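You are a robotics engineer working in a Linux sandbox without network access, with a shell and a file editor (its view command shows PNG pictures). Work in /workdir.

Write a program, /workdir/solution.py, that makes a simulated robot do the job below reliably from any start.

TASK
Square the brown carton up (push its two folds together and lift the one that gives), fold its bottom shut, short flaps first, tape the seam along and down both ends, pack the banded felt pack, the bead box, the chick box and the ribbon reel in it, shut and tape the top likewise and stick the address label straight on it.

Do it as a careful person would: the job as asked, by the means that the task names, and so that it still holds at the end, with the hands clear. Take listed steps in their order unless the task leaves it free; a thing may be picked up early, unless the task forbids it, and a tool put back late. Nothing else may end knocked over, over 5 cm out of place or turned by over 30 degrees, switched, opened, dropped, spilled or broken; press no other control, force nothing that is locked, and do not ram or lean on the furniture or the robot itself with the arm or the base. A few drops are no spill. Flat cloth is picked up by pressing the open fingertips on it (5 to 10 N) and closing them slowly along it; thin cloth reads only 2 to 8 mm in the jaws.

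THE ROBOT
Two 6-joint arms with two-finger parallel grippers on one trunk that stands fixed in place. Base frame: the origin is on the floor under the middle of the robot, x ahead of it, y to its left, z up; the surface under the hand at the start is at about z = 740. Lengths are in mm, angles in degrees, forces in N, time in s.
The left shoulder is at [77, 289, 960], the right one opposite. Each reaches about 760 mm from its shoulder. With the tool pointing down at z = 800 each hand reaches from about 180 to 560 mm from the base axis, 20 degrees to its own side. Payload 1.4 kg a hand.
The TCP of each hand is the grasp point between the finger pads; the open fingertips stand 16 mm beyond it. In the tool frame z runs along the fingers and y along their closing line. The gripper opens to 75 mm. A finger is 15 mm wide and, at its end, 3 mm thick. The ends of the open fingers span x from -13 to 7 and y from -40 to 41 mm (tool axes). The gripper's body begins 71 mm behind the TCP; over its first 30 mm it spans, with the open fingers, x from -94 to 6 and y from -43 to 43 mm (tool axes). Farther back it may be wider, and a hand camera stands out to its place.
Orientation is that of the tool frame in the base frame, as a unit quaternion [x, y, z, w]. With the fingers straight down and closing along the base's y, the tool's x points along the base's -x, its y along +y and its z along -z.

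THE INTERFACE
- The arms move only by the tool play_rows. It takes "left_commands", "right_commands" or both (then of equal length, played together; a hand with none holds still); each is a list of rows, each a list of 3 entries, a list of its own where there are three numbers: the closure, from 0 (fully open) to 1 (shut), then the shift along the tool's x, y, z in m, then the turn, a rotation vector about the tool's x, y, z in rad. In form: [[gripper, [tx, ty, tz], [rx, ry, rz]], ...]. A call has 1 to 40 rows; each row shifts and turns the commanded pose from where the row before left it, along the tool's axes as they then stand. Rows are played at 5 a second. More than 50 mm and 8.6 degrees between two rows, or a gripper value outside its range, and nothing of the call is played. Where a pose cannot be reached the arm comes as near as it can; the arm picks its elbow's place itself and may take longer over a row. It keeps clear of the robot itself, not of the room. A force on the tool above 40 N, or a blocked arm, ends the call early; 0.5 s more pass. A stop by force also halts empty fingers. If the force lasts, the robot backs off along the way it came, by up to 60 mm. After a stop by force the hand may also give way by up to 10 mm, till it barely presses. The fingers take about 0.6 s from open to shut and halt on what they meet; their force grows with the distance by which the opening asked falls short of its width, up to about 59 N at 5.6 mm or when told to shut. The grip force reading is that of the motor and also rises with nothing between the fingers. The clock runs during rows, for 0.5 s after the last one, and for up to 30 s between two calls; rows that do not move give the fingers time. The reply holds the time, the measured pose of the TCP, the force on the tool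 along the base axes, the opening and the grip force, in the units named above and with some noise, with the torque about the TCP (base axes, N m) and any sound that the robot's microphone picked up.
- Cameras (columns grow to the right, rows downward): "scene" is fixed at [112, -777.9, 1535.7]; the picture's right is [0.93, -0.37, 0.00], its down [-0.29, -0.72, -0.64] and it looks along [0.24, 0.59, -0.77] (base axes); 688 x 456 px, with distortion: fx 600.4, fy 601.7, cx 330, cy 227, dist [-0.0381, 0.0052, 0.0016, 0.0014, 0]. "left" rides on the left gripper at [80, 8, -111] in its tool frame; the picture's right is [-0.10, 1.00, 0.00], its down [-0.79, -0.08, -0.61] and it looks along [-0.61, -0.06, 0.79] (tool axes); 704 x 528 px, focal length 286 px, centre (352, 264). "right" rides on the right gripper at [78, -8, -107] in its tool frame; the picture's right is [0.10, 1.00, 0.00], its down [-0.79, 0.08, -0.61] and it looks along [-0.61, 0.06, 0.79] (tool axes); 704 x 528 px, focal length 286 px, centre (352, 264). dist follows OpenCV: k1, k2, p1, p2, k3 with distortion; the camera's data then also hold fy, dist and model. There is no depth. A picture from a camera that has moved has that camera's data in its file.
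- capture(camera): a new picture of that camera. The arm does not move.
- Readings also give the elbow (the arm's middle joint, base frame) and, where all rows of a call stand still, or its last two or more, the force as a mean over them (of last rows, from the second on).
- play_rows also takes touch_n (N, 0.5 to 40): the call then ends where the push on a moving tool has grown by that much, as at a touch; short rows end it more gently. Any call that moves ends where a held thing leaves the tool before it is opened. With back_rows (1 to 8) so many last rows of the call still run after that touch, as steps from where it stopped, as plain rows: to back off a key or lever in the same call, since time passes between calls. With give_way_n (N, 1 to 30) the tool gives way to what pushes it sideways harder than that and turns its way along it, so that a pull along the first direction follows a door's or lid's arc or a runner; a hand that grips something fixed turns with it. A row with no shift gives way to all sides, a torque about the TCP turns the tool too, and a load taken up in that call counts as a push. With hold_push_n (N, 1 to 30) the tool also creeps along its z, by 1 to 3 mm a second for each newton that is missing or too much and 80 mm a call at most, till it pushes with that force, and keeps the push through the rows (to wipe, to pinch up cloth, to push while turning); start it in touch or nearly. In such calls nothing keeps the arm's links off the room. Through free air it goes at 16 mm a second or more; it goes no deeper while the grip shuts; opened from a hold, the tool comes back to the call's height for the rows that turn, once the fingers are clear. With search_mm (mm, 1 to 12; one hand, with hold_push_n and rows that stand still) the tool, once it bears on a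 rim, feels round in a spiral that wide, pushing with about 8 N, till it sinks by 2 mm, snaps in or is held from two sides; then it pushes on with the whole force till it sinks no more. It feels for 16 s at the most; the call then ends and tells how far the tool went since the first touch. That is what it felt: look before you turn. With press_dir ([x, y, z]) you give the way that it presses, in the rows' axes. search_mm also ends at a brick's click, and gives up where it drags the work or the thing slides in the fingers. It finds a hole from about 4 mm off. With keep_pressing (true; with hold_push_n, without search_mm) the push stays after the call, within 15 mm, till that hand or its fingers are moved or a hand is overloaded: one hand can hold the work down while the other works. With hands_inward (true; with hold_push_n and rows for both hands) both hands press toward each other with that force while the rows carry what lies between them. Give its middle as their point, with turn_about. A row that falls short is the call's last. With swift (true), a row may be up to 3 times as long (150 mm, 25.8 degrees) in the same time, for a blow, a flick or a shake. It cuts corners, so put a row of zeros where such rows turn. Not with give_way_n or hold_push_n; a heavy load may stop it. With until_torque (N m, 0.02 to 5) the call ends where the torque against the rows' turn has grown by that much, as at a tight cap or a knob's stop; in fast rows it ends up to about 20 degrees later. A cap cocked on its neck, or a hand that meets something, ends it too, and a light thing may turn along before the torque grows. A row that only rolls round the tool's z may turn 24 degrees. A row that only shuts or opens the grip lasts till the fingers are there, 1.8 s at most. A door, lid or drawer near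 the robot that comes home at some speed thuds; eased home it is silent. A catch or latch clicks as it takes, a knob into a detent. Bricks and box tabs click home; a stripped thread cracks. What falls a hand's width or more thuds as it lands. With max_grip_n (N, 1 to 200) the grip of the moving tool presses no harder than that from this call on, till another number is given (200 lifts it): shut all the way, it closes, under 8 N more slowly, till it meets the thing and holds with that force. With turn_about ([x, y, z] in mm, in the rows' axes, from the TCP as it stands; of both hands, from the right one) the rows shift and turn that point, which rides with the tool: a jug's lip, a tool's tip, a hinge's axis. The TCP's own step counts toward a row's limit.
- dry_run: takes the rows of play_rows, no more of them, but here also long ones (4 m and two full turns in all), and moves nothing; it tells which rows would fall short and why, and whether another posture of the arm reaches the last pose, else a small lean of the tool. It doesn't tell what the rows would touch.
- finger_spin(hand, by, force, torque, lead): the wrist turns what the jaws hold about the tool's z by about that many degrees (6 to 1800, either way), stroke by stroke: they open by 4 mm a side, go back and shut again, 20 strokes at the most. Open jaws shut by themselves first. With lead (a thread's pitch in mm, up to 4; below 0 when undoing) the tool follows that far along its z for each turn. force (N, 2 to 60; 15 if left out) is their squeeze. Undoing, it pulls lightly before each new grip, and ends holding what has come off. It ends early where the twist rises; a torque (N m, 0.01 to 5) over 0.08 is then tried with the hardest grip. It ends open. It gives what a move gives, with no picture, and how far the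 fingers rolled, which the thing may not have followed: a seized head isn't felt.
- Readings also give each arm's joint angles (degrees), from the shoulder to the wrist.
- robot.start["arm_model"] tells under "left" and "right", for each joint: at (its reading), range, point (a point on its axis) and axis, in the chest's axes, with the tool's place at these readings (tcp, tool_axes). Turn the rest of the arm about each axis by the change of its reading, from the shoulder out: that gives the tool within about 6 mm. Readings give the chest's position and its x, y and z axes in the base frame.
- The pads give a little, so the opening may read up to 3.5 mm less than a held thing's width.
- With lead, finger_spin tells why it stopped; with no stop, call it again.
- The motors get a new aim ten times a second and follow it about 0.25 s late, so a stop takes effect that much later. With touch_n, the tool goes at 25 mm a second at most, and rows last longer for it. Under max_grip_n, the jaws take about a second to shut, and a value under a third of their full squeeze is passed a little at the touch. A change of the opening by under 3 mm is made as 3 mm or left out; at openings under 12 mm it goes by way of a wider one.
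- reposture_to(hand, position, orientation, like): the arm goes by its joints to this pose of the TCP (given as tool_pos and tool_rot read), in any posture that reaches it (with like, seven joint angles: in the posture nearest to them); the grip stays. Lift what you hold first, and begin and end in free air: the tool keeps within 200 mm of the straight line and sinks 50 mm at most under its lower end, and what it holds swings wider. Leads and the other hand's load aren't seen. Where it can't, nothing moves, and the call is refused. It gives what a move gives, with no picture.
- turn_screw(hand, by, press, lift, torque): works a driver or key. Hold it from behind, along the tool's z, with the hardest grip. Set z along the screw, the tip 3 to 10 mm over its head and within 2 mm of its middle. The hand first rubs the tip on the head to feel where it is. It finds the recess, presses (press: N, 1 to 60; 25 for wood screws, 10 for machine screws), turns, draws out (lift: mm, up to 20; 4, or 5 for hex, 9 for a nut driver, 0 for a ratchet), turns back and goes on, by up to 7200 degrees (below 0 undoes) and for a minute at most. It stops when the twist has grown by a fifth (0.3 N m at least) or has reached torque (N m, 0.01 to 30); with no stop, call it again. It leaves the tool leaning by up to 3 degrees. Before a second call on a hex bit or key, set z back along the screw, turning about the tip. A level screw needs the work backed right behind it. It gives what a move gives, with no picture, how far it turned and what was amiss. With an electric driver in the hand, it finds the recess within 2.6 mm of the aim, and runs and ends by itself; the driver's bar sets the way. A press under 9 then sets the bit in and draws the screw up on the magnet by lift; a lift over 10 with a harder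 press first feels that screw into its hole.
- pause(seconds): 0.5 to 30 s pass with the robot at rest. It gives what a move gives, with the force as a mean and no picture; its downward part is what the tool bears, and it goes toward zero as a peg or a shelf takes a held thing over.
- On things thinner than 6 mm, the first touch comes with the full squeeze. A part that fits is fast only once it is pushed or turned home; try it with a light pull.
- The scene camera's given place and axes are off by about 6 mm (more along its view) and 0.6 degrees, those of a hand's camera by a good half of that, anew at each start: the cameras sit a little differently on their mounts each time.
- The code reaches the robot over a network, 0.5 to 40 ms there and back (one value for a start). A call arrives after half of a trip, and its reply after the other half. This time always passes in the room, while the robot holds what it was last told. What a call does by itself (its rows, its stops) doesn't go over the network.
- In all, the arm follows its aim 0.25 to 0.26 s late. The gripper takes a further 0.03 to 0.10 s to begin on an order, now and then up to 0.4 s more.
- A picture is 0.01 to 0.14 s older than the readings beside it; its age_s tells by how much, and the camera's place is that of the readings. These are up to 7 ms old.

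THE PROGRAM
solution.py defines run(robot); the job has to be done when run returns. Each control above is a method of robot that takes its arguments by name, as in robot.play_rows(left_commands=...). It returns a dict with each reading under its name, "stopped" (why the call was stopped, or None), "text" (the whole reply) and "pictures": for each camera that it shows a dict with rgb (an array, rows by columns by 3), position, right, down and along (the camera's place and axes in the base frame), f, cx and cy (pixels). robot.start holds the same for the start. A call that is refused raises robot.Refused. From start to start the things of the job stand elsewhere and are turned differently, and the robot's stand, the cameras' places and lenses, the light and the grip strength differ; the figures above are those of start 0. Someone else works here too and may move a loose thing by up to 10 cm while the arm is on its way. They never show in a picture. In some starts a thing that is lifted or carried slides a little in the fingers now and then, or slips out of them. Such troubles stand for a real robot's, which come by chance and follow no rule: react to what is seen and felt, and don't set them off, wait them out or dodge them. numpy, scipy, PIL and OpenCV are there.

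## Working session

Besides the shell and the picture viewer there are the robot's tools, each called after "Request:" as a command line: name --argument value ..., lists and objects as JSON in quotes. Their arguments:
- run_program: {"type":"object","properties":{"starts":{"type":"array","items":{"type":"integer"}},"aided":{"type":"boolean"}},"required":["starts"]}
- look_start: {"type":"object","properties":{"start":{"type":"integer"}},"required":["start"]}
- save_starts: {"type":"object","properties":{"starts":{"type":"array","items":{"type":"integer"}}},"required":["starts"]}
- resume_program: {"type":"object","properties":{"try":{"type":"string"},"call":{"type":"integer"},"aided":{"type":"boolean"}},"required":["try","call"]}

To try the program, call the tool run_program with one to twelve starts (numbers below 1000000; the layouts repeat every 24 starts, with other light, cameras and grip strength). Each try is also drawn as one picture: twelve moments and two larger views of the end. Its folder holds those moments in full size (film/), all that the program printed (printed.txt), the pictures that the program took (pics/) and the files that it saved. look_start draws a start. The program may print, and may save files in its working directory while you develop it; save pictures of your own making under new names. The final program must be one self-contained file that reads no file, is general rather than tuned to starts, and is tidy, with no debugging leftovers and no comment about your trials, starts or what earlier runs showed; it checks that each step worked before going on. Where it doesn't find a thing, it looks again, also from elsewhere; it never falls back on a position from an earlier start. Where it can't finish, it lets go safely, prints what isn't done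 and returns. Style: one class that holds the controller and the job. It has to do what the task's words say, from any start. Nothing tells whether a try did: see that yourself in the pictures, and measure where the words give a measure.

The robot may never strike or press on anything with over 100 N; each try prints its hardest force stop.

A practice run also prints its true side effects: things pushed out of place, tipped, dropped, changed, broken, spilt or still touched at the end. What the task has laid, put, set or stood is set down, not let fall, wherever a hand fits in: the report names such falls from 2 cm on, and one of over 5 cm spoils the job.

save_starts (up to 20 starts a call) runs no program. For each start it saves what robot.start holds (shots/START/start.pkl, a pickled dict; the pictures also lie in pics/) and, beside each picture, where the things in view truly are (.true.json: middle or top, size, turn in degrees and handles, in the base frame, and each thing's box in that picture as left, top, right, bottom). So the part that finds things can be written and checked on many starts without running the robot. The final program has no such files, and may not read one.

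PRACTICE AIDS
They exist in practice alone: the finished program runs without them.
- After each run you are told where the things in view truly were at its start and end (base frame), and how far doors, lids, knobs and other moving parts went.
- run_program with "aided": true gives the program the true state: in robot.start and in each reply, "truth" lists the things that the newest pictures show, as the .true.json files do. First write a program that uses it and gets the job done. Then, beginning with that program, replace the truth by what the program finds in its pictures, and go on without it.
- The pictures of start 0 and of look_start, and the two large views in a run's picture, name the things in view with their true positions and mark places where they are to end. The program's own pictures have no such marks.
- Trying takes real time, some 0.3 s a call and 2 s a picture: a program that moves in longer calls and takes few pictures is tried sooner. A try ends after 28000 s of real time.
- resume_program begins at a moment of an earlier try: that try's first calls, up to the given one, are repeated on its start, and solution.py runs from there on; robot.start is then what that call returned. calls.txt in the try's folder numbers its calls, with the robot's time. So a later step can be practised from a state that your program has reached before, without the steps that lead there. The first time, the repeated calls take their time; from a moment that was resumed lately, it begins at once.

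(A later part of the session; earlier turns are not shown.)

```bash
cd /workdir; cat > src/20_carton.py <<'EOF'


TIP = vec(-0.5, 0, 16)
ATTITUDES = attitudes()
OUTSIDE = vec(HALF_LENGTH + CARD, HALF_WIDTH + CARD, HALF_HEIGHT)
FLAPS = {"right": (0, 1), "left": (0, -1), "far": (1, 1), "near": (1, -1)}


def upright(centre, axes):
    """The pose of a standing carton, with z up and x along its seam to the right."""
    return centre, frame(Z, axes[:, 0] * -np.sign(axes[1, 0]))


def crease(box, name):
    """The middle of an upper flap's crease, the way out of its wall and its half length."""
    (centre, axes), (axis, sign) = box, FLAPS[name]
    out = sign * axes[:, axis]
    return (centre + out * (OUTSIDE[axis] - CARD / 2) + Z * (SHORT_CREASE, HALF_HEIGHT)[axis], out,
            (HALF_WIDTH, HALF_LENGTH)[axis])


def on_flap(box, name, deg, radius, along=0.0, off=CARD / 2):
    """A point on the outside of an upper flap that is folded in by an angle, and the flap's normal."""
    middle, out, _ = crease(box, name)
    normal = cos(deg) * out + sin(deg) * Z
    return middle + radius * (cos(deg) * Z - sin(deg) * out) + off * normal + along * np.cross(Z, out), normal


def open_carton(box, folds):
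    """Blocks for the walls and the upper flaps of a standing carton."""
    blocks = []
    for name in FLAPS:
        middle, out, half = crease(box, name)
        blocks.append((vec(*middle[:2], (middle[2] + TABLE) / 2), frame(Z, out), vec(CARD / 2, half, (middle[2] - TABLE) / 2)))
        point, normal = on_flap(box, name, folds.get(name, 0), FLAP / 2, off=0)
        blocks.append((point, frame(unit(point - middle), normal), vec(CARD / 2, half, FLAP / 2)))
    return blocks


def whole_carton(box, ends):
    """One block round a carton whose flaps stand out by so much at its two ends."""
    (centre, axes), (below, above) = box, ends
    return centre + axes[:, 2] * (above - below) / 2, axes, OUTSIDE + Z * (above + below) / 2


def lowest_point(block):
    return block[0][2] - np.abs(block[1][2]) @ block[2]


def press_knot(point, normal, force, blocks, axes=ATTITUDES):
    """A knot at which the shut fingertips push on a face; they hold best with their ends or narrow sides."""
    local = apply(np.swapaxes(axes, -1, -2), normal)
    dislike = (1 + local[..., 2]) / 2 + 4 * np.maximum(np.abs(local[..., 1]) - 0.3, 0)
    return dict(place=point + times(np.abs(local) @ vec(7.5, 3, 0), normal), axes=axes, force=-force * normal,
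                blocks=blocks, dislike=np.where(local[..., 2] > 0.15, np.inf, dislike))
EOF
cat > src/50_turn.py <<'EOF'

    # ------------------------------------------------------------------ turning the carton

    def plan_carry(self, start, goal, roll, ends, squeeze=8.0):
        """Ways on which the hands lift the carton by its end walls, roll it about its length and set it down.

        The left hand's open fingertips turn it; the right hand's shut ones are the bearing opposite.
        """
        (centre, axes), (end_centre, end_axes) = start, goal
        along = axes[:, 0] * -np.sign(axes[1, 0])
        swing = Rotation.from_matrix(end_axes @ (turn(along, roll) @ axes).T).as_rotvec()
        count = 3 + int(abs(roll) / 18)
        path = [(share, centre + (end_centre - centre) * share,
                 Rotation.from_rotvec(swing * share).as_matrix() @ turn(along, roll * share) @ axes)
                for share in np.linspace(0, 1, count)]
        lifts = [TABLE + 16 - lowest_point(whole_carton(box, ends)) for _, *box in path]
        path = [(share, c + Z * max(lifts[max(i - 1, 0):i + 2]), a) for i, (share, c, a) in enumerate(path)]
        steps = ([(0, *start, gap, force, 0) for gap, force in ((28, 0), (3, 0), (0, squeeze))]
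                 + [(*pose, 0, squeeze, 0.5) for pose in path]
                 + [(1, end_centre - 2 * Z, end_axes, 0, squeeze, 0)] + [(1, *goal, gap, 0, 0) for gap in (3, 28)])
        inward = axes.T @ along
        spin, first, last = combinations(range(0, 360, 10), (-20, -8, 4, 15), (-20, -8, 4, 15))
        knots = {hand: [] for hand in SIDE}
        for share, c, a, gap, force, weight in steps:
            blocks, normal = self.surroundings() + [whole_carton((c, a), ends)], a @ inward
            pitch, up = first + (last - first) * share, times(cos(spin), Y) + times(sin(spin), Z)
            driver = a @ frame(times(cos(pitch), inward) + times(sin(pitch), up), up)
            for hand, choice in (("left", driver), ("right", ATTITUDES)):
                out = -SIDE[hand] * normal
                knot = press_knot(c + out * (OUTSIDE[0] + gap), out, force, blocks, choice)
                knots[hand].append({**knot, "force": knot["force"] + weight * Z})
        return self.plan_both("turn the carton", {
            "left": dict(knots=knots["left"], point=TIP, opening=60, rigid=True, touching=True),
            "right": dict(knots=knots["right"], point=TIP, opening=0, touching=True)})
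EOF
python3 - <<'EOF'
import re
s=open('/workdir/src/30_control.py').read()
s=s.replace("""            behind = 16 - hand_balls(0)[:, 2]
""","""            behind = 16 - hand_balls(0)[:-len(HAND_BALLS), 2]
""") if False else s
open('/workdir/src/30_control.py','w').write(s)
EOF
cat > x3.py <<'EOF'
from dev import *
def rep(g,W):
    for h,w in W.items():
        R=g.pose(h,w['q'])[1]; print('  ',h,'cost %.1f'%w['cost'],'margin %.0f'%margin(w['aims']).min(),'z',f2(R[0,:,2]),f2(R[-1,:,2]),'x',f2(R[0,:,0]),f2(R[-1,:,0]),'steps',f0(angle_between(R[1:],R[:-1])))
def errs(g,W,k): return ' '.join(f0(g.pose(h,None,TIP)[0]-g.pose(h,W[h]['q'][k],TIP)[0])+f1(g.push(h,TIP)) for h in W)
def stand(x,y,az,z=864): return A(x,y,z),frame(Z,-heading(az))
def carry(g,start,goal,roll,ends,fine=True):
    t=time.time(); W=g.plan_carry(start,goal,roll,ends); rep(g,W); print('plan %.1f s'%(time.time()-t))
    g.arrive(W,g.surroundings()+[whole_carton(start,ends)]); n=len(W['left']['q'])
    for ks in ([[1,2]]+[[k] for k in range(3,n-2)]+[[n-2,n-1]] if fine else [list(range(1,n))]):
        g.follow(W,ks,mm=10,deg=3.5); c,B=g.true_box(); print(*[f0(B.T@(g.pose(h,None,TIP)[0]-c)) for h in SIDE],errs(g,W,ks[-1]),end=''); g.show()
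EOF
cat > solution.py <<'EOF'
import sys; sys.path.insert(0,'/workdir')
from x3 import *
@guarded
def run(robot):
    g=Dev(robot,CAL1,at=(23,16) if robot else 1); g.true_things()
    e=unit(A(.02,-1,0)); n=np.cross(Z,e); start=g.show('s0') if robot else (A(432,-106,818.5),np.column_stack([e,-Z,n]))
    print(np.linalg.det(start[1]),f2(start[1]))
    e2=-heading(117); goal=(A(400,-80,864),np.column_stack([e2,np.cross(-Z,e2),-Z]))
    carry(g,start,goal,-90,(76,76))
    g.show('s1')
EOF
./fk.sh
```

```text
1.0000000000000002 [0.02 -0.00 1.00 -1.00 -0.00 0.02 0.00 -1.00 -0.00]
   left cost 7.8 margin 13 z [0.22 -0.96 -0.17] [0.29 -0.94 -0.20] x [0.73 0.27 -0.62] [-0.67 -0.05 -0.74] steps [0 0 0 13 13 13 13 13 13 13 0 0 0]
   right cost 3.2 margin 20 z [0.11 0.90 -0.42] [0.11 0.90 -0.42] x [-0.66 0.38 0.65] [-0.66 0.38 0.65] steps [0 0 0 0 0 0 0 0 0 0 0 0 0]
plan 0.6 s
[-168 -84 -19] [24 -78 -5] [-16 -21 12][0.0 -0.0 -0.0] [-6 19 6][-0.0 -0.0 -0.0]  2   6.8 BOX [433 -180 746] x [0.00 -1.00 -0.00] z [1.00 0.00 -0.00] rw:2
[-168 -123 -19] [24 -116 -4] [-15 -22 16][0.0 0.0 -0.0] [-5 19 9][0.0 0.0 -0.0]  3   8.1 BOX [433 -180 746] x [0.00 -1.00 -0.00] z [1.00 0.00 -0.00] rw:2
[-172 -146 -26] [20 -136 -2] [-11 -21 18][-0.0 0.0 0.0] [-7 19 9][-0.0 -0.0 0.0]  4   9.4 BOX [433 -180 746] x [0.00 -1.00 -0.00] z [1.00 0.00 -0.00] rw:2
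[-176 -162 -34] [15 -150 -1] [-7 -19 21][-0.0 0.0 0.0] [-8 20 8][-0.0 -0.0 0.0]  5  10.7 BOX [433 -180 746] x [0.00 -1.00 -0.00] z [1.00 0.00 -0.00] rw:2
[-181 -171 -41] [10 -157 1] [-2 -18 22][-0.0 0.0 0.0] [-9 20 8][-0.0 0.0 -0.0]  6  12.0 BOX [433 -180 746] x [0.00 -1.00 -0.00] z [1.00 0.00 -0.00] rw:2
[-185 -177 -49] [4 -163 2] [2 -15 22][-0.0 0.0 0.0] [-10 20 8][-0.0 -0.0 0.0]  7  13.3 BOX [433 -180 746] x [0.00 -1.00 -0.00] z [1.00 0.00 -0.00] rw:2
[-189 -183 -57] [-2 -169 4] [6 -13 21][0.0 -0.0 -0.0] [-12 20 7][-0.0 -0.0 0.0]  8  14.6 BOX [433 -180 746] x [0.00 -1.00 -0.00] z [1.00 0.00 -0.00] rw:2
[-193 -181 -64] [-8 -169 5] [10 -10 19][0.0 -0.0 -0.0] [-13 20 7][-0.0 -0.0 0.0]  9  15.9 BOX [433 -180 746] x [0.00 -1.00 -0.00] z [1.00 0.00 -0.00] rw:2
[-196 -172 -72] [-15 -161 6] [13 -8 17][0.0 -0.0 -0.0] [-14 20 6][-0.0 -0.0 0.0] 10  17.2 BOX [433 -180 746] x [0.00 -1.00 -0.00] z [1.00 0.00 -0.00] rw:2
[-196 -131 -72] [-14 -118 5] [14 -7 15][0.0 0.0 -0.0] [-16 20 3][-0.0 -0.0 -0.0] 11  18.7 BOX [433 -180 746] x [0.00 -1.00 -0.00] z [1.00 0.00 -0.00] rw:2
[-228 -118 -98] [31 -118 33] [0 -0 0][0.0 -0.0 -0.0] [-0 0 -0][-0.0 -0.0 0.0] 12  20.4 BOX [433 -180 746] x [0.00 -1.00 -0.00] z [1.00 0.00 -0.00] rw:2
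 13  20.4 BOX [433 -180 746] x [0.00 -1.00 -0.00] z [1.00 0.00 -0.00] rw:2
```

Request:
resume_program --try "023_start1" --call 16 --aided true

```text
start 1: the program ran to its end; ended at 62 s after 14 calls; force stops 0; side effects: none; picture: runs/046_start1/film.png
truly, at the start (base frame, mm): brown carton middle [433.0, -105.0, 742.0], turned -90.0 degrees; banded felt pack middle [288.0, 242.0, 753.0], turned 80.0 degrees; brown carton inside top [391.0, -105.0, 818.0], turned -90.0 degrees; bead box middle [372.0, 131.0, 754.0], turned 160.0 degrees; chick box middle [629.0, 25.0, 757.0], turned 136.0 degrees; ribbon reel middle [415.0, 279.0, 752.0], turned 103.0 degrees; address label middle [588.0, 155.0, 815.0], turned -90.0 degrees; brown carton left bottom flap middle [351.0, -70.0, 748.0], turned to 0.0 degrees (shut 90.0, open 0.0); brown carton front bottom flap middle [347.0, -105.0, 742.0], turned to 0.0 degrees (shut 90.0, open 0.0); brown carton left wall middle [433.0, -70.0, 748.0], turned to 2.0 degrees (shut 90.0, open 0.0); brown carton back bottom flap middle [347.0, -255.0, 751.0], turned to 0.0 degrees (shut 90.0, open 0.0); brown carton back wall middle [433.0, -255.0, 751.0], turned to 178.0 degrees (shut 90.0, open 0.0); brown carton right bottom flap middle [351.0, -290.0, 744.0], turned to -0.0 degrees (shut 90.0, open 0.0); brown carton left top flap middle [515.0, -70.0, 748.0], turned to 0.0 degrees (shut 90.0, open 0.0); brown carton front top flap middle [519.0, -105.0, 742.0], turned to 0.0 degrees (shut 90.0, open 0.0); brown carton right wall middle [433.0, -290.0, 744.0], turned to 2.0 degrees (shut 90.0, open 0.0)
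truly, at the end (base frame, mm): brown carton middle [415.0, -128.0, 864.0], turned -31.0 degrees; banded felt pack middle [288.0, 242.0, 753.0], turned 80.0 degrees; brown carton inside top [454.0, -62.0, 906.0], turned -31.0 degrees; bead box middle [372.0, 131.0, 754.0], turned 160.0 degrees; ribbon reel middle [415.0, 279.0, 752.0], turned 103.0 degrees; address label middle [588.0, 155.0, 815.0], turned -90.0 degrees; brown carton left wall middle [382.0, -25.0, 864.0], turned to 65.9 degrees (shut 90.0, open 0.0); brown carton left bottom flap middle [382.0, -25.0, 946.0], turned to 0.0 degrees (shut 90.0, open 0.0); brown carton front bottom flap middle [415.0, -128.0, 950.0], turned to 0.4 degrees (shut 90.0, open 0.0); brown carton right wall middle [573.0, -141.0, 864.0], turned to 65.9 degrees (shut 90.0, open 0.0); brown carton left top flap middle [382.0, -25.0, 782.0], turned to 0.0 degrees (shut 90.0, open 0.0); brown carton front top flap middle [415.0, -127.0, 778.0], turned to 1.2 degrees (shut 90.0, open 0.0); brown carton right bottom flap middle [573.0, -141.0, 946.0], turned to -0.0 degrees (shut 90.0, open 0.0); brown carton right top flap middle [573.0, -141.0, 782.0], turned to -0.0 degrees (shut 90.0, open 0.0); brown carton back wall middle [540.0, -38.0, 864.0], turned to 114.1 degrees (shut 90.0, open 0.0); brown carton back bottom flap middle [540.0, -38.0, 950.0], turned to 0.0 degrees (shut 90.0, open 0.0)
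truly, parts that move: brown carton left bottom flap turns from 90 (shut) to 0 (open) degrees: 0 at the start, 0 to 0 on the way, 0 at the end; brown carton front bottom flap turns from 90 (shut) to 0 (open) degrees: 0 at the start, 0 to 0.5 on the way, 0.4 at the end; brown carton left wall turns from 90 (shut) to 0 (open) degrees: 2 at the start, 2 to 85 on the way, 65.9 at the end; brown carton back bottom flap turns from 90 (shut) to 0 (open) degrees: 0 at the start, 0 to 0 on the way, 0 at the end; brown carton back wall turns from 90 (shut) to 0 (open) degrees: 178 at the start, 95 to 178 on the way, 114.1 at the end; brown carton right bottom flap turns from 90 (shut) to 0 (open) degrees: -0 at the start, -0 to -0 on the way, -0 at the end; brown carton left top flap turns from 90 (shut) to 0 (open) degrees: 0 at the start, 0 to 0 on the way, 0 at the end; brown carton front top flap turns from 90 (shut) to 0 (open) degrees: 0 at the start, 0 to 1.2 on the way, 1.2 at the end
```

```bash
cd /workdir; cut -c1-230 $(./last.sh)/log.txt
```

```text
no state
 17  41.4 BOX [432 -106 819] x [0.02 -1.00 -0.00] z [1.00 0.02 -0.00] rw:85
0.9999999999999999 [0.02 -0.00 1.00 -1.00 0.00 0.02 -0.00 -1.00 -0.00]
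   left cost 7.7 margin 14 z [0.22 -0.96 -0.17] [0.29 -0.94 -0.20] x [0.73 0.27 -0.62] [-0.67 -0.05 -0.74] steps [0 0 0 13 13 13 13 13 13 13 0 0 0]
   right cost 3.9 margin 20 z [0.11 0.78 -0.62] [0.11 0.90 -0.42] x [-0.63 0.54 0.56] [-0.66 0.38 0.65] steps [13 0 0 0 0 0 0 0 0 0 0 0 0]
plan 0.6 s
[-109 -3 -10] [113 19 -18] [-13 -7 2][2.0 -8.4 -1.4] [2 3 1][-1.3 6.2 0.3] 19  48.1 BOX [439 -105 828] x [0.12 -0.99 0.09] z [0.99 0.12 0.00] rw:77
[-107 -9 -18] [79 63 -37] [-18 -19 8][0.1 -1.4 0.6] [-4 14 0][-0.2 1.3 1.2] 20  49.5 BOX [456 -108 879] x [0.28 -0.92 0.28] z [0.94 0.19 -0.30] rw:57
[-107 -10 -20] [79 61 -40] [-14 -19 13][0.2 -0.8 -0.1] [-5 15 1][-0.9 0.9 0.9] 21  50.8 BOX [459 -101 889] x [0.41 -0.89 0.19] z [0.81 0.25 -0.53] rw:57
[-106 -12 -22] [79 61 -40] [-9 -18 17][0.7 -1.1 -0.3] [-6 17 2][-0.4 0.6 0.7] 22  52.1 BOX [455 -93 890] x [0.51 -0.86 0.08] z [0.57 0.26 -0.78] rw:57
[-120 -25 -52] [18 115 -36] [-6 -18 20][0.4 -0.3 -0.5] [-8 19 5][-0.3 -0.2 0.2] 23  53.4 BOX [477 -83 864] x [0.86 -0.51 -0.00] z [-0.00 0.00 -1.00] ftf:1 rw:66
[-129 -23 -59] [17 108 -42] [-3 -17 21][0.4 0.2 0.5] [-9 19 4][-0.7 -0.4 0.3] 24  54.7 BOX [477 -83 864] x [0.86 -0.51 -0.00] z [-0.00 0.00 -1.00] ftf:1 rw:66
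[-136 -24 -66] [16 102 -49] [3 -14 21][0.6 -0.4 0.2] [-9 20 5][-1.7 -0.7 0.4] 25  56.0 BOX [477 -83 864] x [0.86 -0.51 -0.00] z [-0.00 0.00 -1.00] ftf:1 rw:66
[-146 -23 -67] [14 96 -50] [5 -11 22][1.0 -1.3 -0.5] [-11 20 6][-0.2 0.1 -0.0] 26  57.3 BOX [477 -83 864] x [0.86 -0.51 -0.00] z [-0.00 0.00 -1.00] ftf:1 rw:66
[-154 -22 -57] [12 90 -45] [9 -8 20][0.8 -1.2 -0.4] [-12 19 8][-0.1 0.5 -0.3] 27  58.6 BOX [477 -83 864] x [0.86 -0.51 -0.00] z [-0.00 0.00 -1.00] ftf:1 rw:66
[-153 -24 -13] [11 89 -5] [11 -7 15][0.9 -1.7 -0.8] [-13 21 7][-0.8 -0.4 -0.4] 28  60.1 BOX [477 -83 864] x [0.86 -0.51 0.00] z [0.00 -0.00 -1.00] ftf:1 rw:66
[-191 -38 2] [57 112 -1] [-2 -0 -2][0.2 0.0 0.4] [2 3 1][-1.0 -1.5 -0.0] 29  61.9 BOX [477 -83 864] x [0.86 -0.51 0.00] z [0.00 -0.00 -1.00] ftf:1 rw:66
 30  61.9 BOX [477 -83 864] x [0.86 -0.51 0.00] z [-0.00 -0.00 -1.00] ftf:1 rw:66
```

```bash
cd /workdir; cat > solution.py <<'EOF'
import sys; sys.path.insert(0,'/workdir')
from x3 import *
@guarded
def run(robot):
    g=Dev(robot,CAL1,at=(23,16) if robot else 1); g.true_things()
    e=unit(A(.02,-1,0)); n=np.cross(Z,e); start=g.show() if robot else (A(432,-106,818.5),np.column_stack([e,-Z,n]))
    e2=-heading(117); goal=(A(400,-80,864),np.column_stack([e2,np.cross(-Z,e2),-Z]))
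    W=g.plan_carry(start,goal,-90,(76,76)); rep(g,W)
    g.arrive(W,g.surroundings()+[whole_carton(start,(76,76))]); g.follow(W,[1])
    def rp(tag):
        c,B=g.true_box(); print(tag,*[f1(B.T@(g.pose(h,None,TIP+A(0,s,0))[0]-c)) for h,s in(('left',-31),('left',31),('right',0))],errs(g,W,2),f2(g.pose('right')[1].T@B[:,0]),end=''); return g.show()
    rp('near'); g.snap('right','r0'); g.snap('left','l0')
    for F in (0,1,2,3,4,5,6,7,8):
        g.play({h:[g.loaded(h,W[h]['q'][2],SIDE[h]*F*e,TIP)+g.sag[h]] for h in SIDE}); c,B=rp(F)
        if F in(2,4,6): g.snap('right','r%d'%F)
        if robot and c[2]>826: break
    g.snap('right','r9'); g.snap('left','l9')
EOF
./fk.sh 3
```

```text
6 [-173.8 -57.1 -34.4] [-172.8 -105.5 4.3] [28.9 -76.9 -3.5] [-12 -16 9][0.0 -0.0 -0.0] [-5 14 5][0.0 0.0 -0.0] [-0.35 -0.20 -0.91] 13  11.3 BOX [433 -180 746] x [0.00 -1.00 -0.00] z [1.00 0.00 -0.00] rw:2
7 [-171.3 -58.5 -36.3] [-170.0 -107.1 2.2] [26.6 -77.7 -4.3] [-14 -19 11][-0.0 0.0 -0.0] [-5 16 5][0.0 -0.0 -0.0] [-0.34 -0.20 -0.92] 15  12.0 BOX [433 -180 746] x [0.00 -1.00 -0.00] z [1.00 0.00 -0.00] rw:2
8 [-168.9 -60.0 -38.3] [-167.3 -108.7 -0.0] [24.3 -78.4 -5.1] [-16 -21 12][0.0 -0.0 -0.0] [-6 19 6][0.0 -0.0 -0.0] [-0.34 -0.20 -0.92] 16  12.7 BOX [433 -180 746] x [0.00 -1.00 -0.00] z [1.00 0.00 -0.00] rw:2
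```

Request:
resume_program --try "023_start1" --call 16 --aided true

```text
start 1: the program ran to its end; ended at 55 s after 18 calls; force stops 0; side effects: post carton right is still touched; post carton left is still touched; picture: runs/047_start1/film.png
truly, at the start (base frame, mm): brown carton middle [433.0, -105.0, 742.0], turned -90.0 degrees; banded felt pack middle [288.0, 242.0, 753.0], turned 80.0 degrees; brown carton inside top [391.0, -105.0, 818.0], turned -90.0 degrees; bead box middle [372.0, 131.0, 754.0], turned 160.0 degrees; chick box middle [629.0, 25.0, 757.0], turned 136.0 degrees; ribbon reel middle [415.0, 279.0, 752.0], turned 103.0 degrees; address label middle [588.0, 155.0, 815.0], turned -90.0 degrees; brown carton left bottom flap middle [351.0, -70.0, 748.0], turned to 0.0 degrees (shut 90.0, open 0.0); brown carton front bottom flap middle [347.0, -105.0, 742.0], turned to 0.0 degrees (shut 90.0, open 0.0); brown carton left wall middle [433.0, -70.0, 748.0], turned to 2.0 degrees (shut 90.0, open 0.0); brown carton back bottom flap middle [347.0, -255.0, 751.0], turned to 0.0 degrees (shut 90.0, open 0.0); brown carton back wall middle [433.0, -255.0, 751.0], turned to 178.0 degrees (shut 90.0, open 0.0); brown carton right bottom flap middle [351.0, -290.0, 744.0], turned to -0.0 degrees (shut 90.0, open 0.0); brown carton left top flap middle [515.0, -70.0, 748.0], turned to 0.0 degrees (shut 90.0, open 0.0); brown carton front top flap middle [519.0, -105.0, 742.0], turned to 0.0 degrees (shut 90.0, open 0.0); brown carton right wall middle [433.0, -290.0, 744.0], turned to 2.0 degrees (shut 90.0, open 0.0)
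truly, at the end (base frame, mm): brown carton middle [428.0, -95.0, 778.0], turned -82.0 degrees; banded felt pack middle [288.0, 242.0, 753.0], turned 80.0 degrees; bead box middle [372.0, 131.0, 754.0], turned 160.0 degrees; chick box middle [629.0, 25.0, 757.0], turned 136.0 degrees; ribbon reel middle [415.0, 279.0, 752.0], turned 103.0 degrees; address label middle [588.0, 155.0, 815.0], turned -90.0 degrees; brown carton left wall middle [416.0, -3.0, 819.0], turned to 60.5 degrees (shut 90.0, open 0.0); brown carton right wall middle [447.0, -214.0, 888.0], turned to 60.5 degrees (shut 90.0, open 0.0); brown carton left bottom flap middle [335.0, -15.0, 821.0], turned to -0.0 degrees (shut 90.0, open 0.0); brown carton left top flap middle [498.0, 8.0, 817.0], turned to -0.0 degrees (shut 90.0, open 0.0); brown carton right bottom flap middle [365.0, -225.0, 890.0], turned to -0.0 degrees (shut 90.0, open 0.0); brown carton right top flap middle [528.0, -203.0, 886.0], turned to -0.0 degrees (shut 90.0, open 0.0); brown carton back wall middle [435.0, -122.0, 929.0], turned to 119.5 degrees (shut 90.0, open 0.0); brown carton front bottom flap middle [342.0, -107.0, 780.0], turned to 0.4 degrees (shut 90.0, open 0.0); brown carton front top flap middle [513.0, -83.0, 776.0], turned to 0.0 degrees (shut 90.0, open 0.0); brown carton back bottom flap middle [350.0, -134.0, 931.0], turned to 0.0 degrees (shut 90.0, open 0.0)
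truly, parts that move: brown carton left bottom flap turns from 90 (shut) to 0 (open) degrees: 0 at the start, 0 to 0 on the way, -0 at the end; brown carton front bottom flap turns from 90 (shut) to 0 (open) degrees: 0 at the start, 0 to 0.5 on the way, 0.4 at the end; brown carton left wall turns from 90 (shut) to 0 (open) degrees: 2 at the start, 2 to 85.4 on the way, 60.5 at the end; brown carton back bottom flap turns from 90 (shut) to 0 (open) degrees: 0 at the start, 0 to 0 on the way, 0 at the end; brown carton back wall turns from 90 (shut) to 0 (open) degrees: 178 at the start, 94.6 to 178 on the way, 119.5 at the end; brown carton right bottom flap turns from 90 (shut) to 0 (open) degrees: -0 at the start, -0 to -0 on the way, -0 at the end; brown carton left top flap turns from 90 (shut) to 0 (open) degrees: 0 at the start, 0 to 0 on the way, -0 at the end; brown carton front top flap turns from 90 (shut) to 0 (open) degrees: 0 at the start, 0 to 0 on the way, 0 at the end
```

```bash
cd /workdir; D=$(./last.sh); cut -c1-260 $D/log.txt; python3 tile.py t 2 0.8 $D/r0.png $D/r9.png $D/l0.png $D/l9.png
```

```text
no state
 16  41.4 BOX [432 -106 819] x [0.02 -1.00 -0.00] z [1.00 0.02 -0.00] rw:85
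   left cost 7.7 margin 14 z [0.22 -0.96 -0.17] [0.29 -0.94 -0.20] x [0.73 0.27 -0.62] [-0.67 -0.05 -0.74] steps [0 0 0 13 13 13 13 13 13 13 0 0 0]
   right cost 3.9 margin 20 z [0.11 0.78 -0.62] [0.11 0.90 -0.42] x [-0.63 0.54 0.56] [-0.66 0.38 0.65] steps [13 0 0 0 0 0 0 0 0 0 0 0 0]
near [-118.9 24.8 -26.5] [-118.4 -22.7 13.4] [119.3 0.1 -0.4] [-7 3 -1][1.4 -2.3 -1.1] [-0 -2 -0][-0.4 -0.4 0.4] [-0.40 -0.20 -0.89] 18  47.7 BOX [432 -106 818] x [0.02 -1.00 -0.00] z [1.00 0.02 -0.00] rw:85
0 [-115.3 24.1 -25.7] [-114.6 -23.4 14.2] [117.5 0.5 0.6] [-6 -0 -1][1.2 -1.8 -0.8] [1 -0 -0][0.3 0.2 -0.1] [-0.39 -0.20 -0.90] 21  48.4 BOX [432 -106 818] x [0.02 -1.00 -0.00] z [1.00 0.02 -0.00] rw:85
1 [-113.5 24.2 -25.7] [-112.9 -23.0 14.4] [117.4 2.1 -1.1] [-6 -1 -1][1.0 -2.0 -0.8] [-0 1 -2][-0.8 0.3 0.6] [-0.40 -0.19 -0.90] 22  49.2 BOX [432 -105 819] x [0.02 -1.00 -0.00] z [1.00 0.02 0.00] rw:85
2 [-112.8 23.9 -26.0] [-111.7 -23.5 13.9] [117.2 1.4 -2.9] [-6 -2 -0][0.8 -2.7 -0.7] [-0 1 -1][-0.7 1.2 0.5] [-0.40 -0.19 -0.90] 23  50.0 BOX [433 -105 819] x [0.03 -1.00 -0.00] z [1.00 0.03 0.00] rw:85
3 [-112.8 23.7 -25.9] [-109.6 -23.7 14.0] [116.9 0.5 -13.7] [-7 -3 -0][0.9 -3.5 -0.7] [-0 2 -0][-0.2 2.1 0.2] [-0.43 -0.15 -0.89] 25  50.7 BOX [438 -104 818] x [0.08 -1.00 -0.00] z [1.00 0.08 -0.00] rw:85
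4 [-112.4 23.5 -25.9] [-109.3 -23.9 13.9] [116.8 0.7 -13.5] [-7 -3 0][0.8 -4.3 -0.7] [-0 2 -1][-0.3 3.0 0.3] [-0.43 -0.15 -0.89] 26  51.4 BOX [438 -104 818] x [0.08 -1.00 -0.00] z [1.00 0.08 -0.00] rw:85
5 [-112.2 23.2 -26.1] [-109.0 -24.2 13.8] [116.5 2.5 -11.5] [-7 -3 0][0.9 -5.2 -0.3] [-0 2 -2][-1.0 3.4 0.7] [-0.43 -0.15 -0.89] 28  52.2 BOX [437 -104 819] x [0.07 -1.00 0.00] z [1.00 0.07 -0.00] rw:85
6 [-111.8 23.4 -26.4] [-108.6 -24.0 13.4] [116.7 0.3 -11.0] [-8 -4 0][0.9 -6.0 -0.4] [-0 2 0][-0.3 5.0 0.2] [-0.42 -0.15 -0.89] 29  52.9 BOX [436 -104 819] x [0.07 -1.00 0.00] z [1.00 0.07 -0.00] rw:85
7 [-111.9 23.3 -26.6] [-108.8 -24.2 13.2] [116.2 1.4 -8.9] [-8 -4 0][1.1 -7.1 -0.6] [1 2 -0][-0.9 5.6 0.5] [-0.42 -0.16 -0.89] 31  53.6 BOX [435 -104 819] x [0.07 -1.00 0.00] z [1.00 0.07 -0.00] rw:85
8 [-120.6 19.9 -26.1] [-98.3 -23.4 12.3] [83.1 63.2 -15.7] [-20 -15 2][0.7 -3.4 0.3] [-5 15 2][-0.4 1.5 1.0] [-0.21 0.10 -0.97] 32  54.6 BOX [432 -108 853] x [0.14 -0.94 0.32] z [0.99 0.14 -0.02] rw:61
```

View /workdir/v/t.png

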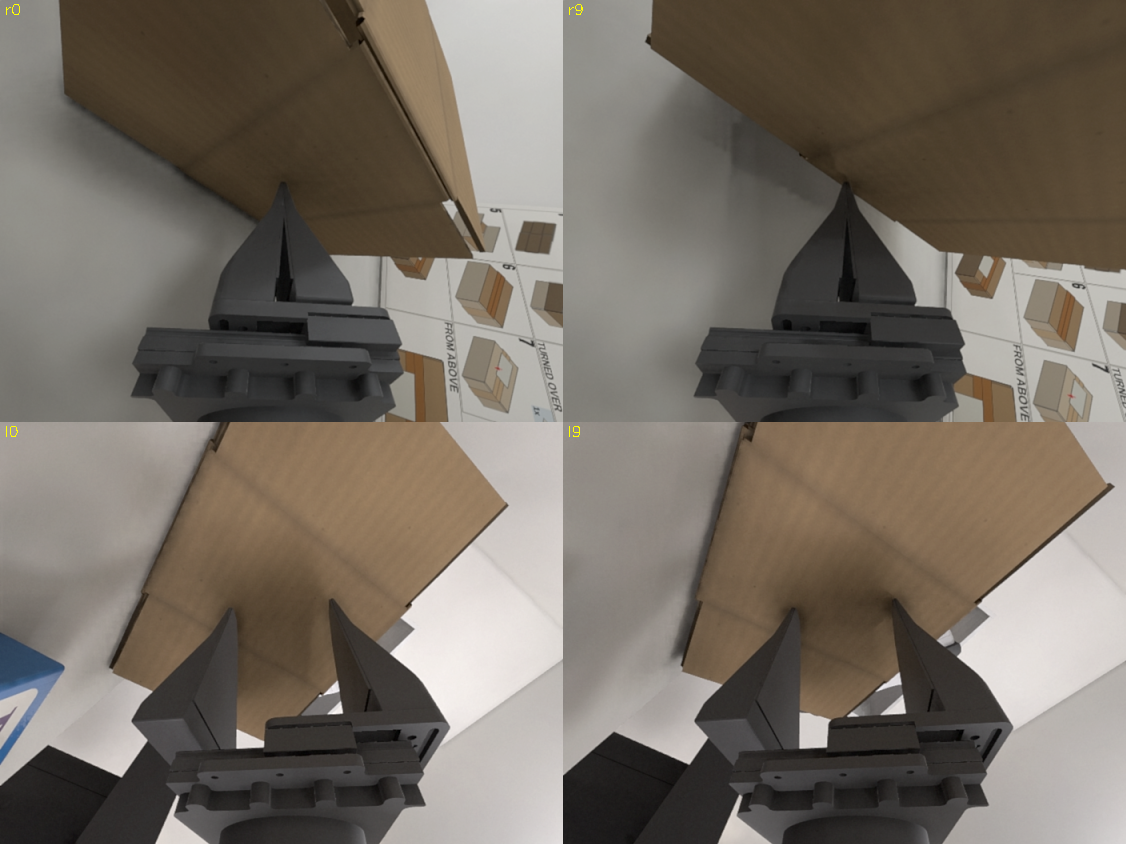

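```bash
cd /workdir; cat runs/045_start1/solution.py | head -30; cut -c1-150 runs/045_start1/log.txt | head -24
cat > solution.py <<'EOF'
import sys; sys.path.insert(0,'/workdir')
from x3 import *
@guarded
def run(robot):
    g=Dev(robot,CAL1,at=(23,16) if robot else 1); g.true_things()
    e=unit(A(.02,-1,0)); n=np.cross(Z,e); start=g.show() if robot else (A(432,-106,818.5),np.column_stack([e,-Z,n]))
    c,B=start; bl=g.surroundings()+[whole_carton(start,(76,76))]
    roll=np.arange(0,360,10.)
    def knots(out,al,ph,steps,c):
        s=A(sin(al)*cos(ph),sin(al)*sin(ph),cos(al)); R0=Rotation.align_vectors([-out],[s])[0].as_matrix(); R=turn(out,roll)@R0
        return [dict(press_knot(c+out*(113.5+gap)+n*d,out,f,bl,R),dislike=0) for gap,f,d in steps]
    WL=g.plan_one('left','x',knots(-e,10,180,[(25,0,0),(0,0,0),(0,4,0)],c),TIP,0,rigid=True,touching=True); g.arrive({'left':WL},bl); g.follow({'left':WL},[1])
    for w,al,ph in [(0,0,0),(0,15,0),(0,28,0),(0,15,180),(0,30,180),(0,15,90),(0,30,90),(0,50,90),(0,50,270),(14,0,0),(14,28,0),(14,30,180),(14,30,90),(14,50,90)]:
        if robot: c,B=g.true_box(); e=B[:,0]; n=B[:,2]
        K=knots(e,al,ph,[(30,0,0),(2,0,0),(0,4,0),(0,4,14),(0,4,0)],c)
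        for k in K: k['place']=k['place']+e*w/2*sin(al)*abs(sin(ph))
        W=g.plan('right',K,TIP,w,g.angles('left'),rigid=True,touching=True)
        if W is None: print(w,al,ph,'none'); continue
        g.arrive({'right':W},bl); out=[]
        for ks,kl in(([1,2],[1,2]),([3],[2]),([4],[2])):
            g.follow({'right':W},ks) if 0 else g.play({'right':W['aims'][ks]+g.sag['right'],'left':WL['aims'][kl]+g.sag['left']},mm=6)
            c,B=g.true_box(); p=g.pose('right',None,TIP)[0]; out.append(A(p@n,(B.T@(p-c))[2],(B.T@(g.pose('left',None,TIP)[0]-c))[2]))
        g.say(w,al,ph,'move/slipR/slipL',f0(out[1]-out[0]),f0(out[2]-out[1]),f2(g.pose('right')[1].T@-e),g.flaps())
        g.play({'right':W['aims'][[1,0]]+g.sag['right'],'left':WL['aims'][[1,1]]+g.sag['left']},mm=10)
EOF
./fk.sh 15
```

```text
import sys; sys.path.insert(0,'/workdir')
from x2 import *
@guarded
def run(robot):
    g=Dev(robot,CAL1); g.true_things(); h='right'
    def flat(): return A(*g.T['brown carton']['centre'][:2],0)+A(0,-75,752.5)
    for face,roll,tilts in(('flat',0,(0,)),('side',90,(10,20,35,50)),('back',180,(20,30,40)),('straight',0,(20,40,55))):
      for tilt in tilts:
        az,r=combinations(range(-60,91,15),(roll,) if face!='side' else (90,270)); z=times(sin(tilt),heading(az))-cos(tilt)*Z
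        R=frame(z,-times(cos(tilt),heading(az))-sin(tilt)*Z)@turn(Z,r); P=flat(); bl=g.surroundings()
        K=[tip_knot(P+A(*d),Z,f,bl,R) for d,f in(((0,0,20),0),((0,0,0),0),((0,0,0),2),((0,-30,0),2),((0,10,0),2),((0,10,20),0))]
        W={h:g.plan(h,K,TIP,0,rigid=True,touching=False if 0 else True)}
        if W[h] is None: print(face,tilt,'no way'); continue
        g.arrive(W); g.follow(W,[1,2]); out='%s %d az %d n%s F%s '%(face,tilt,az[W[h]['index']],f2(-g.pose(h)[1][2]),f1(g.push(h,TIP)[2]))
        for k in(3,4):
            a,b=g.pose(h,None,TIP)[0],flat(); g.follow(W,[k]); out+=' tip %s card %s F%s z%.0f'%(f0((g.pose(h,None,TIP)[0]-a)[1]),f0((flat()-b)[1]),f1(g.push(h,TIP)[1:]),g.pose(h,None,TIP)[0][2])
        print(out); g.follow(W,[5])
flat 0 az -45 n[0.00 0.00 1.00] F[-2.1]  tip [-21] card [-12] F[-1.5 -1.4] z752 tip [23] card [8] F[1.0 -2.6] z752
side 10 az 90 n[0.00 -0.17 0.99] F[-1.8]  tip [-21] card [-12] F[-1.7 -1.5] z753 tip [24] card [12] F[1.0 -2.3] z753
side 20 az 90 n[0.00 -0.34 0.94] F[-1.8]  tip [-23] card [-11] F[-1.3 -0.9] z753 tip [29] card [4] F[0.7 -2.5] z753
side 35 az 90 n[-0.01 -0.57 0.82] F[-2.0]  tip [-24] card [-16] F[-1.8 -0.8] z753 tip [28] card [24] F[0.9 -2.9] z753
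side 50 az 45 n[0.00 -0.76 0.65] F[-1.9]  tip [-29] card [-8] F[0.1 -1.5] z753 tip [36] card [12] F[2.2 -3.0] z753
back 20 az 90 n[-0.33 0.00 0.94] F[-1.8]  tip [-28] card [-7] F[-0.0 -1.5] z754 tip [32] card [19] F[1.8 -3.2] z754
back 30 az 90 n[-0.49 0.01 0.87] F[-2.0]  tip [-27] card [-16] F[-0.8 -1.1] z755 tip [31] card [26] F[1.9 -3.6] z755
back 40 az 90 n[-0.64 0.00 0.77] F[-1.7]  tip [-26] card [-17] F[-1.7 -1.0] z757 tip [32] card [29] F[1.5 -2.9] z757
straight 20 az 90 n[0.34 -0.01 0.94] F[-2.1]  tip [-20] card [-14] F[-1.4 -1.2] z755 tip [22] card [9] F[1.4 -2.1] z754
straight 40 az 60 n[0.64 -0.00 0.77] F[-2.5]  tip [-24] card [-12] F[-2.0 -0.3] z756 tip [28] card [20] F[1.0 -3.0] z756
straight 55 no way
0 0 0 none
0 15 0 none
  6  14.0 0 28 0 move/slipR/slipL [14 14 0] [-14 -14 0] [0.45 0.01 0.89] rw:2
0 15 180 none
0 30 180 none
0 15 90 none
 11  22.9 0 30 90 move/slipR/slipL [14 14 0] [-14 -14 0] [0.01 0.46 0.89] rw:2
 16  30.6 0 50 90 move/slipR/slipL [14 14 0] [-14 -14 0] [0.01 0.72 0.69] rw:2
0 50 270 none
14 0 0 none
14 28 0 none
14 30 180 none
14 30 90 none
 21  38.3 14 50 90 move/slipR/slipL [14 14 0] [-14 -14 0] [0.00 0.73 0.69] rw:2
```

Request:
resume_program --try "023_start1" --call 16 --aided true

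```text
start 1: the program ran to its end; ended at 99 s after 32 calls; force stops 0; side effects: post carton left is still touched; picture: runs/048_start1/film.png
truly, at the start (base frame, mm): brown carton middle [433.0, -105.0, 742.0], turned -90.0 degrees; banded felt pack middle [288.0, 242.0, 753.0], turned 80.0 degrees; brown carton inside top [391.0, -105.0, 818.0], turned -90.0 degrees; bead box middle [372.0, 131.0, 754.0], turned 160.0 degrees; chick box middle [629.0, 25.0, 757.0], turned 136.0 degrees; ribbon reel middle [415.0, 279.0, 752.0], turned 103.0 degrees; address label middle [588.0, 155.0, 815.0], turned -90.0 degrees; brown carton left bottom flap middle [351.0, -70.0, 748.0], turned to 0.0 degrees (shut 90.0, open 0.0); brown carton front bottom flap middle [347.0, -105.0, 742.0], turned to 0.0 degrees (shut 90.0, open 0.0); brown carton left wall middle [433.0, -70.0, 748.0], turned to 2.0 degrees (shut 90.0, open 0.0); brown carton back bottom flap middle [347.0, -255.0, 751.0], turned to 0.0 degrees (shut 90.0, open 0.0); brown carton back wall middle [433.0, -255.0, 751.0], turned to 178.0 degrees (shut 90.0, open 0.0); brown carton right bottom flap middle [351.0, -290.0, 744.0], turned to -0.0 degrees (shut 90.0, open 0.0); brown carton left top flap middle [515.0, -70.0, 748.0], turned to 0.0 degrees (shut 90.0, open 0.0); brown carton front top flap middle [519.0, -105.0, 742.0], turned to 0.0 degrees (shut 90.0, open 0.0); brown carton right wall middle [433.0, -290.0, 744.0], turned to 2.0 degrees (shut 90.0, open 0.0)
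truly, at the end (base frame, mm): brown carton middle [437.0, -88.0, 742.0], turned -87.0 degrees; banded felt pack middle [288.0, 242.0, 753.0], turned 80.0 degrees; bead box middle [372.0, 131.0, 754.0], turned 160.0 degrees; chick box middle [629.0, 25.0, 757.0], turned 136.0 degrees; ribbon reel middle [415.0, 279.0, 752.0], turned 103.0 degrees; address label middle [588.0, 155.0, 815.0], turned -90.0 degrees; brown carton left wall middle [431.0, 10.0, 818.0], turned to 79.4 degrees (shut 90.0, open 0.0); brown carton right wall middle [443.0, -214.0, 817.0], turned to 79.4 degrees (shut 90.0, open 0.0); brown carton left bottom flap middle [349.0, 5.0, 818.0], turned to 0.0 degrees (shut 90.0, open 0.0); brown carton right bottom flap middle [361.0, -218.0, 817.0], turned to -0.0 degrees (shut 90.0, open 0.0); brown carton left top flap middle [514.0, 14.0, 818.0], turned to 0.0 degrees (shut 90.0, open 0.0); brown carton right top flap middle [526.0, -209.0, 817.0], turned to -0.0 degrees (shut 90.0, open 0.0); brown carton back wall middle [438.0, -116.0, 893.0], turned to 100.6 degrees (shut 90.0, open 0.0); brown carton front bottom flap middle [350.0, -93.0, 742.0], turned to 0.4 degrees (shut 90.0, open 0.0); brown carton front top flap middle [523.0, -84.0, 742.0], turned to 0.0 degrees (shut 90.0, open 0.0); brown carton back bottom flap middle [352.0, -120.0, 893.0], turned to 0.0 degrees (shut 90.0, open 0.0)
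truly, parts that move: brown carton left bottom flap turns from 90 (shut) to 0 (open) degrees: 0 at the start, 0 to 0 on the way, 0 at the end; brown carton front bottom flap turns from 90 (shut) to 0 (open) degrees: 0 at the start, 0 to 0.5 on the way, 0.4 at the end; brown carton left wall turns from 90 (shut) to 0 (open) degrees: 2 at the start, 2 to 85 on the way, 79.4 at the end; brown carton back bottom flap turns from 90 (shut) to 0 (open) degrees: 0 at the start, 0 to 0 on the way, 0 at the end; brown carton back wall turns from 90 (shut) to 0 (open) degrees: 178 at the start, 95 to 178 on the way, 100.6 at the end; brown carton right bottom flap turns from 90 (shut) to 0 (open) degrees: -0 at the start, -0 to -0 on the way, -0 at the end; brown carton left top flap turns from 90 (shut) to 0 (open) degrees: 0 at the start, 0 to 0 on the way, 0 at the end; brown carton front top flap turns from 90 (shut) to 0 (open) degrees: 0 at the start, 0 to 0 on the way, 0 at the end
```

```bash
cd /workdir; D=$(./last.sh); cut -c1-260 $D/log.txt
```

```text
no state
 16  41.4 BOX [432 -106 819] x [0.02 -1.00 -0.00] z [1.00 0.02 -0.00] rw:85
0 0 0 none
0 15 0 none
 22  53.0 0 28 0 move/slipR/slipL [14 -1 0] [-11 0 -0] [0.46 -0.00 0.89] rw:80
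0 15 180 none
0 30 180 none
 27  62.8 0 15 90 move/slipR/slipL [14 0 0] [-11 0 0] [0.00 0.25 0.97] rw:78
 32  70.3 0 30 90 move/slipR/slipL [15 1 -0] [-14 -1 1] [-0.00 0.50 0.87] rw:77
 37  79.7 0 50 90 move/slipR/slipL [14 1 -0] [-11 -1 0] [0.01 0.77 0.63] rw:78
0 50 270 none
14 0 0 none
 42  88.5 14 28 0 move/slipR/slipL [14 0 -0] [-10 -0 -0] [0.47 -0.01 0.88] rw:79
14 30 180 none
 47  97.4 14 30 90 move/slipR/slipL [11 -0 0] [-9 -0 0] [-0.01 0.50 0.86] rw:80
14 50 90 none
```

```bash
cd /workdir; cat > solution.py <<'EOF'
import sys; sys.path.insert(0,'/workdir')
from x3 import *
@guarded
def run(robot):
    g=Dev(robot,CAL1,at=(23,16) if robot else 1); g.true_things()
    e=unit(A(.02,-1,0)); n=np.cross(Z,e); start=g.show() if robot else (A(432,-106,818.5),np.column_stack([e,-Z,n]))
    c,B=start; bl=g.surroundings()+[whole_carton(start,(76,76))]
    roll=np.arange(0,360,10.); F=6
    def knots(out,al,ph,steps,c):
        s=A(sin(al)*cos(ph),sin(al)*sin(ph),cos(al)); R0=Rotation.align_vectors([-out],[s])[0].as_matrix(); R=turn(out,roll)@R0
        K=[dict(press_knot(c+out*(113.5+gap),out,f,bl,R),dislike=0) for gap,f,d in steps]
        for k,(gap,f,d) in zip(K,steps): k['force']=k['force']-Z*d
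        return K
    WL=g.plan_one('left','x',knots(-e,10,180,[(25,0,0),(0,0,0),(0,F,0)],c+Z*5),TIP,0,rigid=True,touching=True); g.arrive({'left':WL},bl); g.follow({'left':WL},[1])
    for w,al,ph in [(0,28,0),(0,27,27),(0,30,60),(0,30,90),(0,50,90),(0,50,110),(14,27,27)]:
        K=knots(e,al,ph,[(30,0,0),(2,0,0)]+[(0,F,d) for d in (0,1.5,3,4.5,6)],c+Z*5)
        for k in K: k['place']=k['place']+e*w/2*sin(al)*abs(sin(ph))
        W=g.plan('right',K,TIP,w,g.angles('left'),rigid=True,touching=True)
        if W is None: print(w,al,ph,'none'); continue
        g.arrive({'right':W},bl); out=''
        for ks,kl in [([1,2],[1,2])]+[([k],[2]) for k in (3,4,5,6)]:
            g.play({'right':W['aims'][ks]+g.sag['right'],'left':WL['aims'][kl]+g.sag['left']},mm=6)
            c1,B=g.true_box(); p=g.pose('right',None,TIP)[0]; f=g.push('right',TIP); out+=' %.0f(%.1f,%.1f)'%((B.T@(p-c1))[1],f[1],f[2])
        g.say(w,al,ph,out,f2(g.pose('right')[1].T@-e),g.flaps())
        g.play({'right':W['aims'][[3,1,0]]+g.sag['right'],'left':WL['aims'][[2,1,1]]+g.sag['left']},mm=10)
EOF
./fk.sh 2
```

```text
 43  61.7 0 50 110  -83(-0.0,-0.0) -77(0.0,-0.0) -70(-0.0,0.0) -64(-0.0,0.0) -58(-0.0,0.0) [-0.25 0.68 0.69] rw:2
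 50  73.6 14 27 27  -82(0.0,0.0) -75(0.0,-0.0) -67(0.0,-0.0) -60(0.0,-0.0) -52(0.0,-0.0) [0.41 0.28 0.87] rw:2
```

Request:
resume_program --try "023_start1" --call 16 --aided true

```text
start 1: the program ran to its end; ended at 119 s after 51 calls; force stops 0; side effects: none; picture: runs/049_start1/film.png
truly, at the start (base frame, mm): brown carton middle [433.0, -105.0, 742.0], turned -90.0 degrees; banded felt pack middle [288.0, 242.0, 753.0], turned 80.0 degrees; brown carton inside top [391.0, -105.0, 818.0], turned -90.0 degrees; bead box middle [372.0, 131.0, 754.0], turned 160.0 degrees; chick box middle [629.0, 25.0, 757.0], turned 136.0 degrees; ribbon reel middle [415.0, 279.0, 752.0], turned 103.0 degrees; address label middle [588.0, 155.0, 815.0], turned -90.0 degrees; brown carton left bottom flap middle [351.0, -70.0, 748.0], turned to 0.0 degrees (shut 90.0, open 0.0); brown carton front bottom flap middle [347.0, -105.0, 742.0], turned to 0.0 degrees (shut 90.0, open 0.0); brown carton left wall middle [433.0, -70.0, 748.0], turned to 2.0 degrees (shut 90.0, open 0.0); brown carton back bottom flap middle [347.0, -255.0, 751.0], turned to 0.0 degrees (shut 90.0, open 0.0); brown carton back wall middle [433.0, -255.0, 751.0], turned to 178.0 degrees (shut 90.0, open 0.0); brown carton right bottom flap middle [351.0, -290.0, 744.0], turned to -0.0 degrees (shut 90.0, open 0.0); brown carton left top flap middle [515.0, -70.0, 748.0], turned to 0.0 degrees (shut 90.0, open 0.0); brown carton front top flap middle [519.0, -105.0, 742.0], turned to 0.0 degrees (shut 90.0, open 0.0); brown carton right wall middle [433.0, -290.0, 744.0], turned to 2.0 degrees (shut 90.0, open 0.0)
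truly, at the end (base frame, mm): brown carton middle [427.0, -72.0, 742.0], turned -90.0 degrees; banded felt pack middle [288.0, 242.0, 753.0], turned 80.0 degrees; bead box middle [372.0, 131.0, 754.0], turned 160.0 degrees; chick box middle [629.0, 25.0, 757.0], turned 136.0 degrees; ribbon reel middle [415.0, 279.0, 752.0], turned 103.0 degrees; address label middle [588.0, 155.0, 815.0], turned -90.0 degrees; brown carton left wall middle [427.0, 11.0, 814.0], turned to 67.8 degrees (shut 90.0, open 0.0); brown carton right wall middle [428.0, -212.0, 812.0], turned to 67.8 degrees (shut 90.0, open 0.0); brown carton left bottom flap middle [345.0, 11.0, 814.0], turned to 0.0 degrees (shut 90.0, open 0.0); brown carton left top flap middle [509.0, 11.0, 814.0], turned to 0.0 degrees (shut 90.0, open 0.0); brown carton right top flap middle [510.0, -211.0, 813.0], turned to 1.3 degrees (shut 90.0, open 0.0); brown carton right bottom flap middle [345.0, -213.0, 812.0], turned to -0.0 degrees (shut 90.0, open 0.0); brown carton back wall middle [427.0, -129.0, 884.0], turned to 112.2 degrees (shut 90.0, open 0.0); brown carton front bottom flap middle [341.0, -73.0, 742.0], turned to 0.4 degrees (shut 90.0, open 0.0); brown carton front top flap middle [514.0, -72.0, 742.0], turned to 0.0 degrees (shut 90.0, open 0.0); brown carton back top flap middle [514.0, -129.0, 884.0], turned to 0.0 degrees (shut 90.0, open 0.0)
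truly, parts that move: brown carton left bottom flap turns from 90 (shut) to 0 (open) degrees: 0 at the start, 0 to 0 on the way, 0 at the end; brown carton front bottom flap turns from 90 (shut) to 0 (open) degrees: 0 at the start, 0 to 0.5 on the way, 0.4 at the end; brown carton left wall turns from 90 (shut) to 0 (open) degrees: 2 at the start, 2 to 85 on the way, 67.8 at the end; brown carton back bottom flap turns from 90 (shut) to 0 (open) degrees: 0 at the start, 0 to 0 on the way, 0 at the end; brown carton back wall turns from 90 (shut) to 0 (open) degrees: 178 at the start, 95 to 178 on the way, 112.2 at the end; brown carton right bottom flap turns from 90 (shut) to 0 (open) degrees: -0 at the start, -0 to -0 on the way, -0 at the end; brown carton left top flap turns from 90 (shut) to 0 (open) degrees: 0 at the start, 0 to 0 on the way, 0 at the end; brown carton front top flap turns from 90 (shut) to 0 (open) degrees: 0 at the start, 0 to 0 on the way, 0 at the end
```

```bash
cd /workdir; D=$(./last.sh); cut -c1-260 $D/log.txt
```

```text
no state
 16  41.4 BOX [432 -106 819] x [0.02 -1.00 -0.00] z [1.00 0.02 -0.00] rw:85
 24  55.3 0 28 0  -3(5.6,-0.3) -3(5.6,-1.4) -1(5.7,-2.4) 13(3.3,-1.0) 19(3.3,-0.5) [0.51 0.05 0.86] rw:72
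 31  65.6 0 27 27  24(3.5,0.3) 24(2.8,-0.4) 23(1.7,0.4) 18(1.4,0.4) 17(0.4,0.6) [0.41 0.29 0.86] rw:66
 38  74.3 0 30 60  -11(5.5,-0.0) -7(4.3,-0.0) -2(2.8,0.2) 2(2.5,-0.7) 6(1.7,-0.8) [0.23 0.48 0.84] rw:62
 45  84.5 0 30 90  -12(5.2,0.3) -10(4.8,-0.6) -5(4.1,-0.9) -0(3.0,-0.8) 4(2.4,-1.1) [-0.05 0.53 0.85] rw:65
 52  93.9 0 50 90  -13(5.9,-0.6) -11(5.3,-1.2) -11(5.4,-2.5) -8(4.6,-2.9) -2(3.4,-2.4) [-0.01 0.77 0.64] rtf:2 rw:68
 59 104.8 0 50 110  -15(7.3,-3.3) -12(7.0,-3.8) -10(6.9,-4.7) -4(6.5,-5.2) 8(6.5,-5.1) [-0.23 0.71 0.67] rtf:1 rw:78
 66 117.2 14 27 27  28(3.0,0.4) 31(2.3,-0.4) 30(2.2,-0.5) 28(1.6,-0.3) 24(1.1,0.0) [0.41 0.28 0.87] rtf:1 rw:67
```

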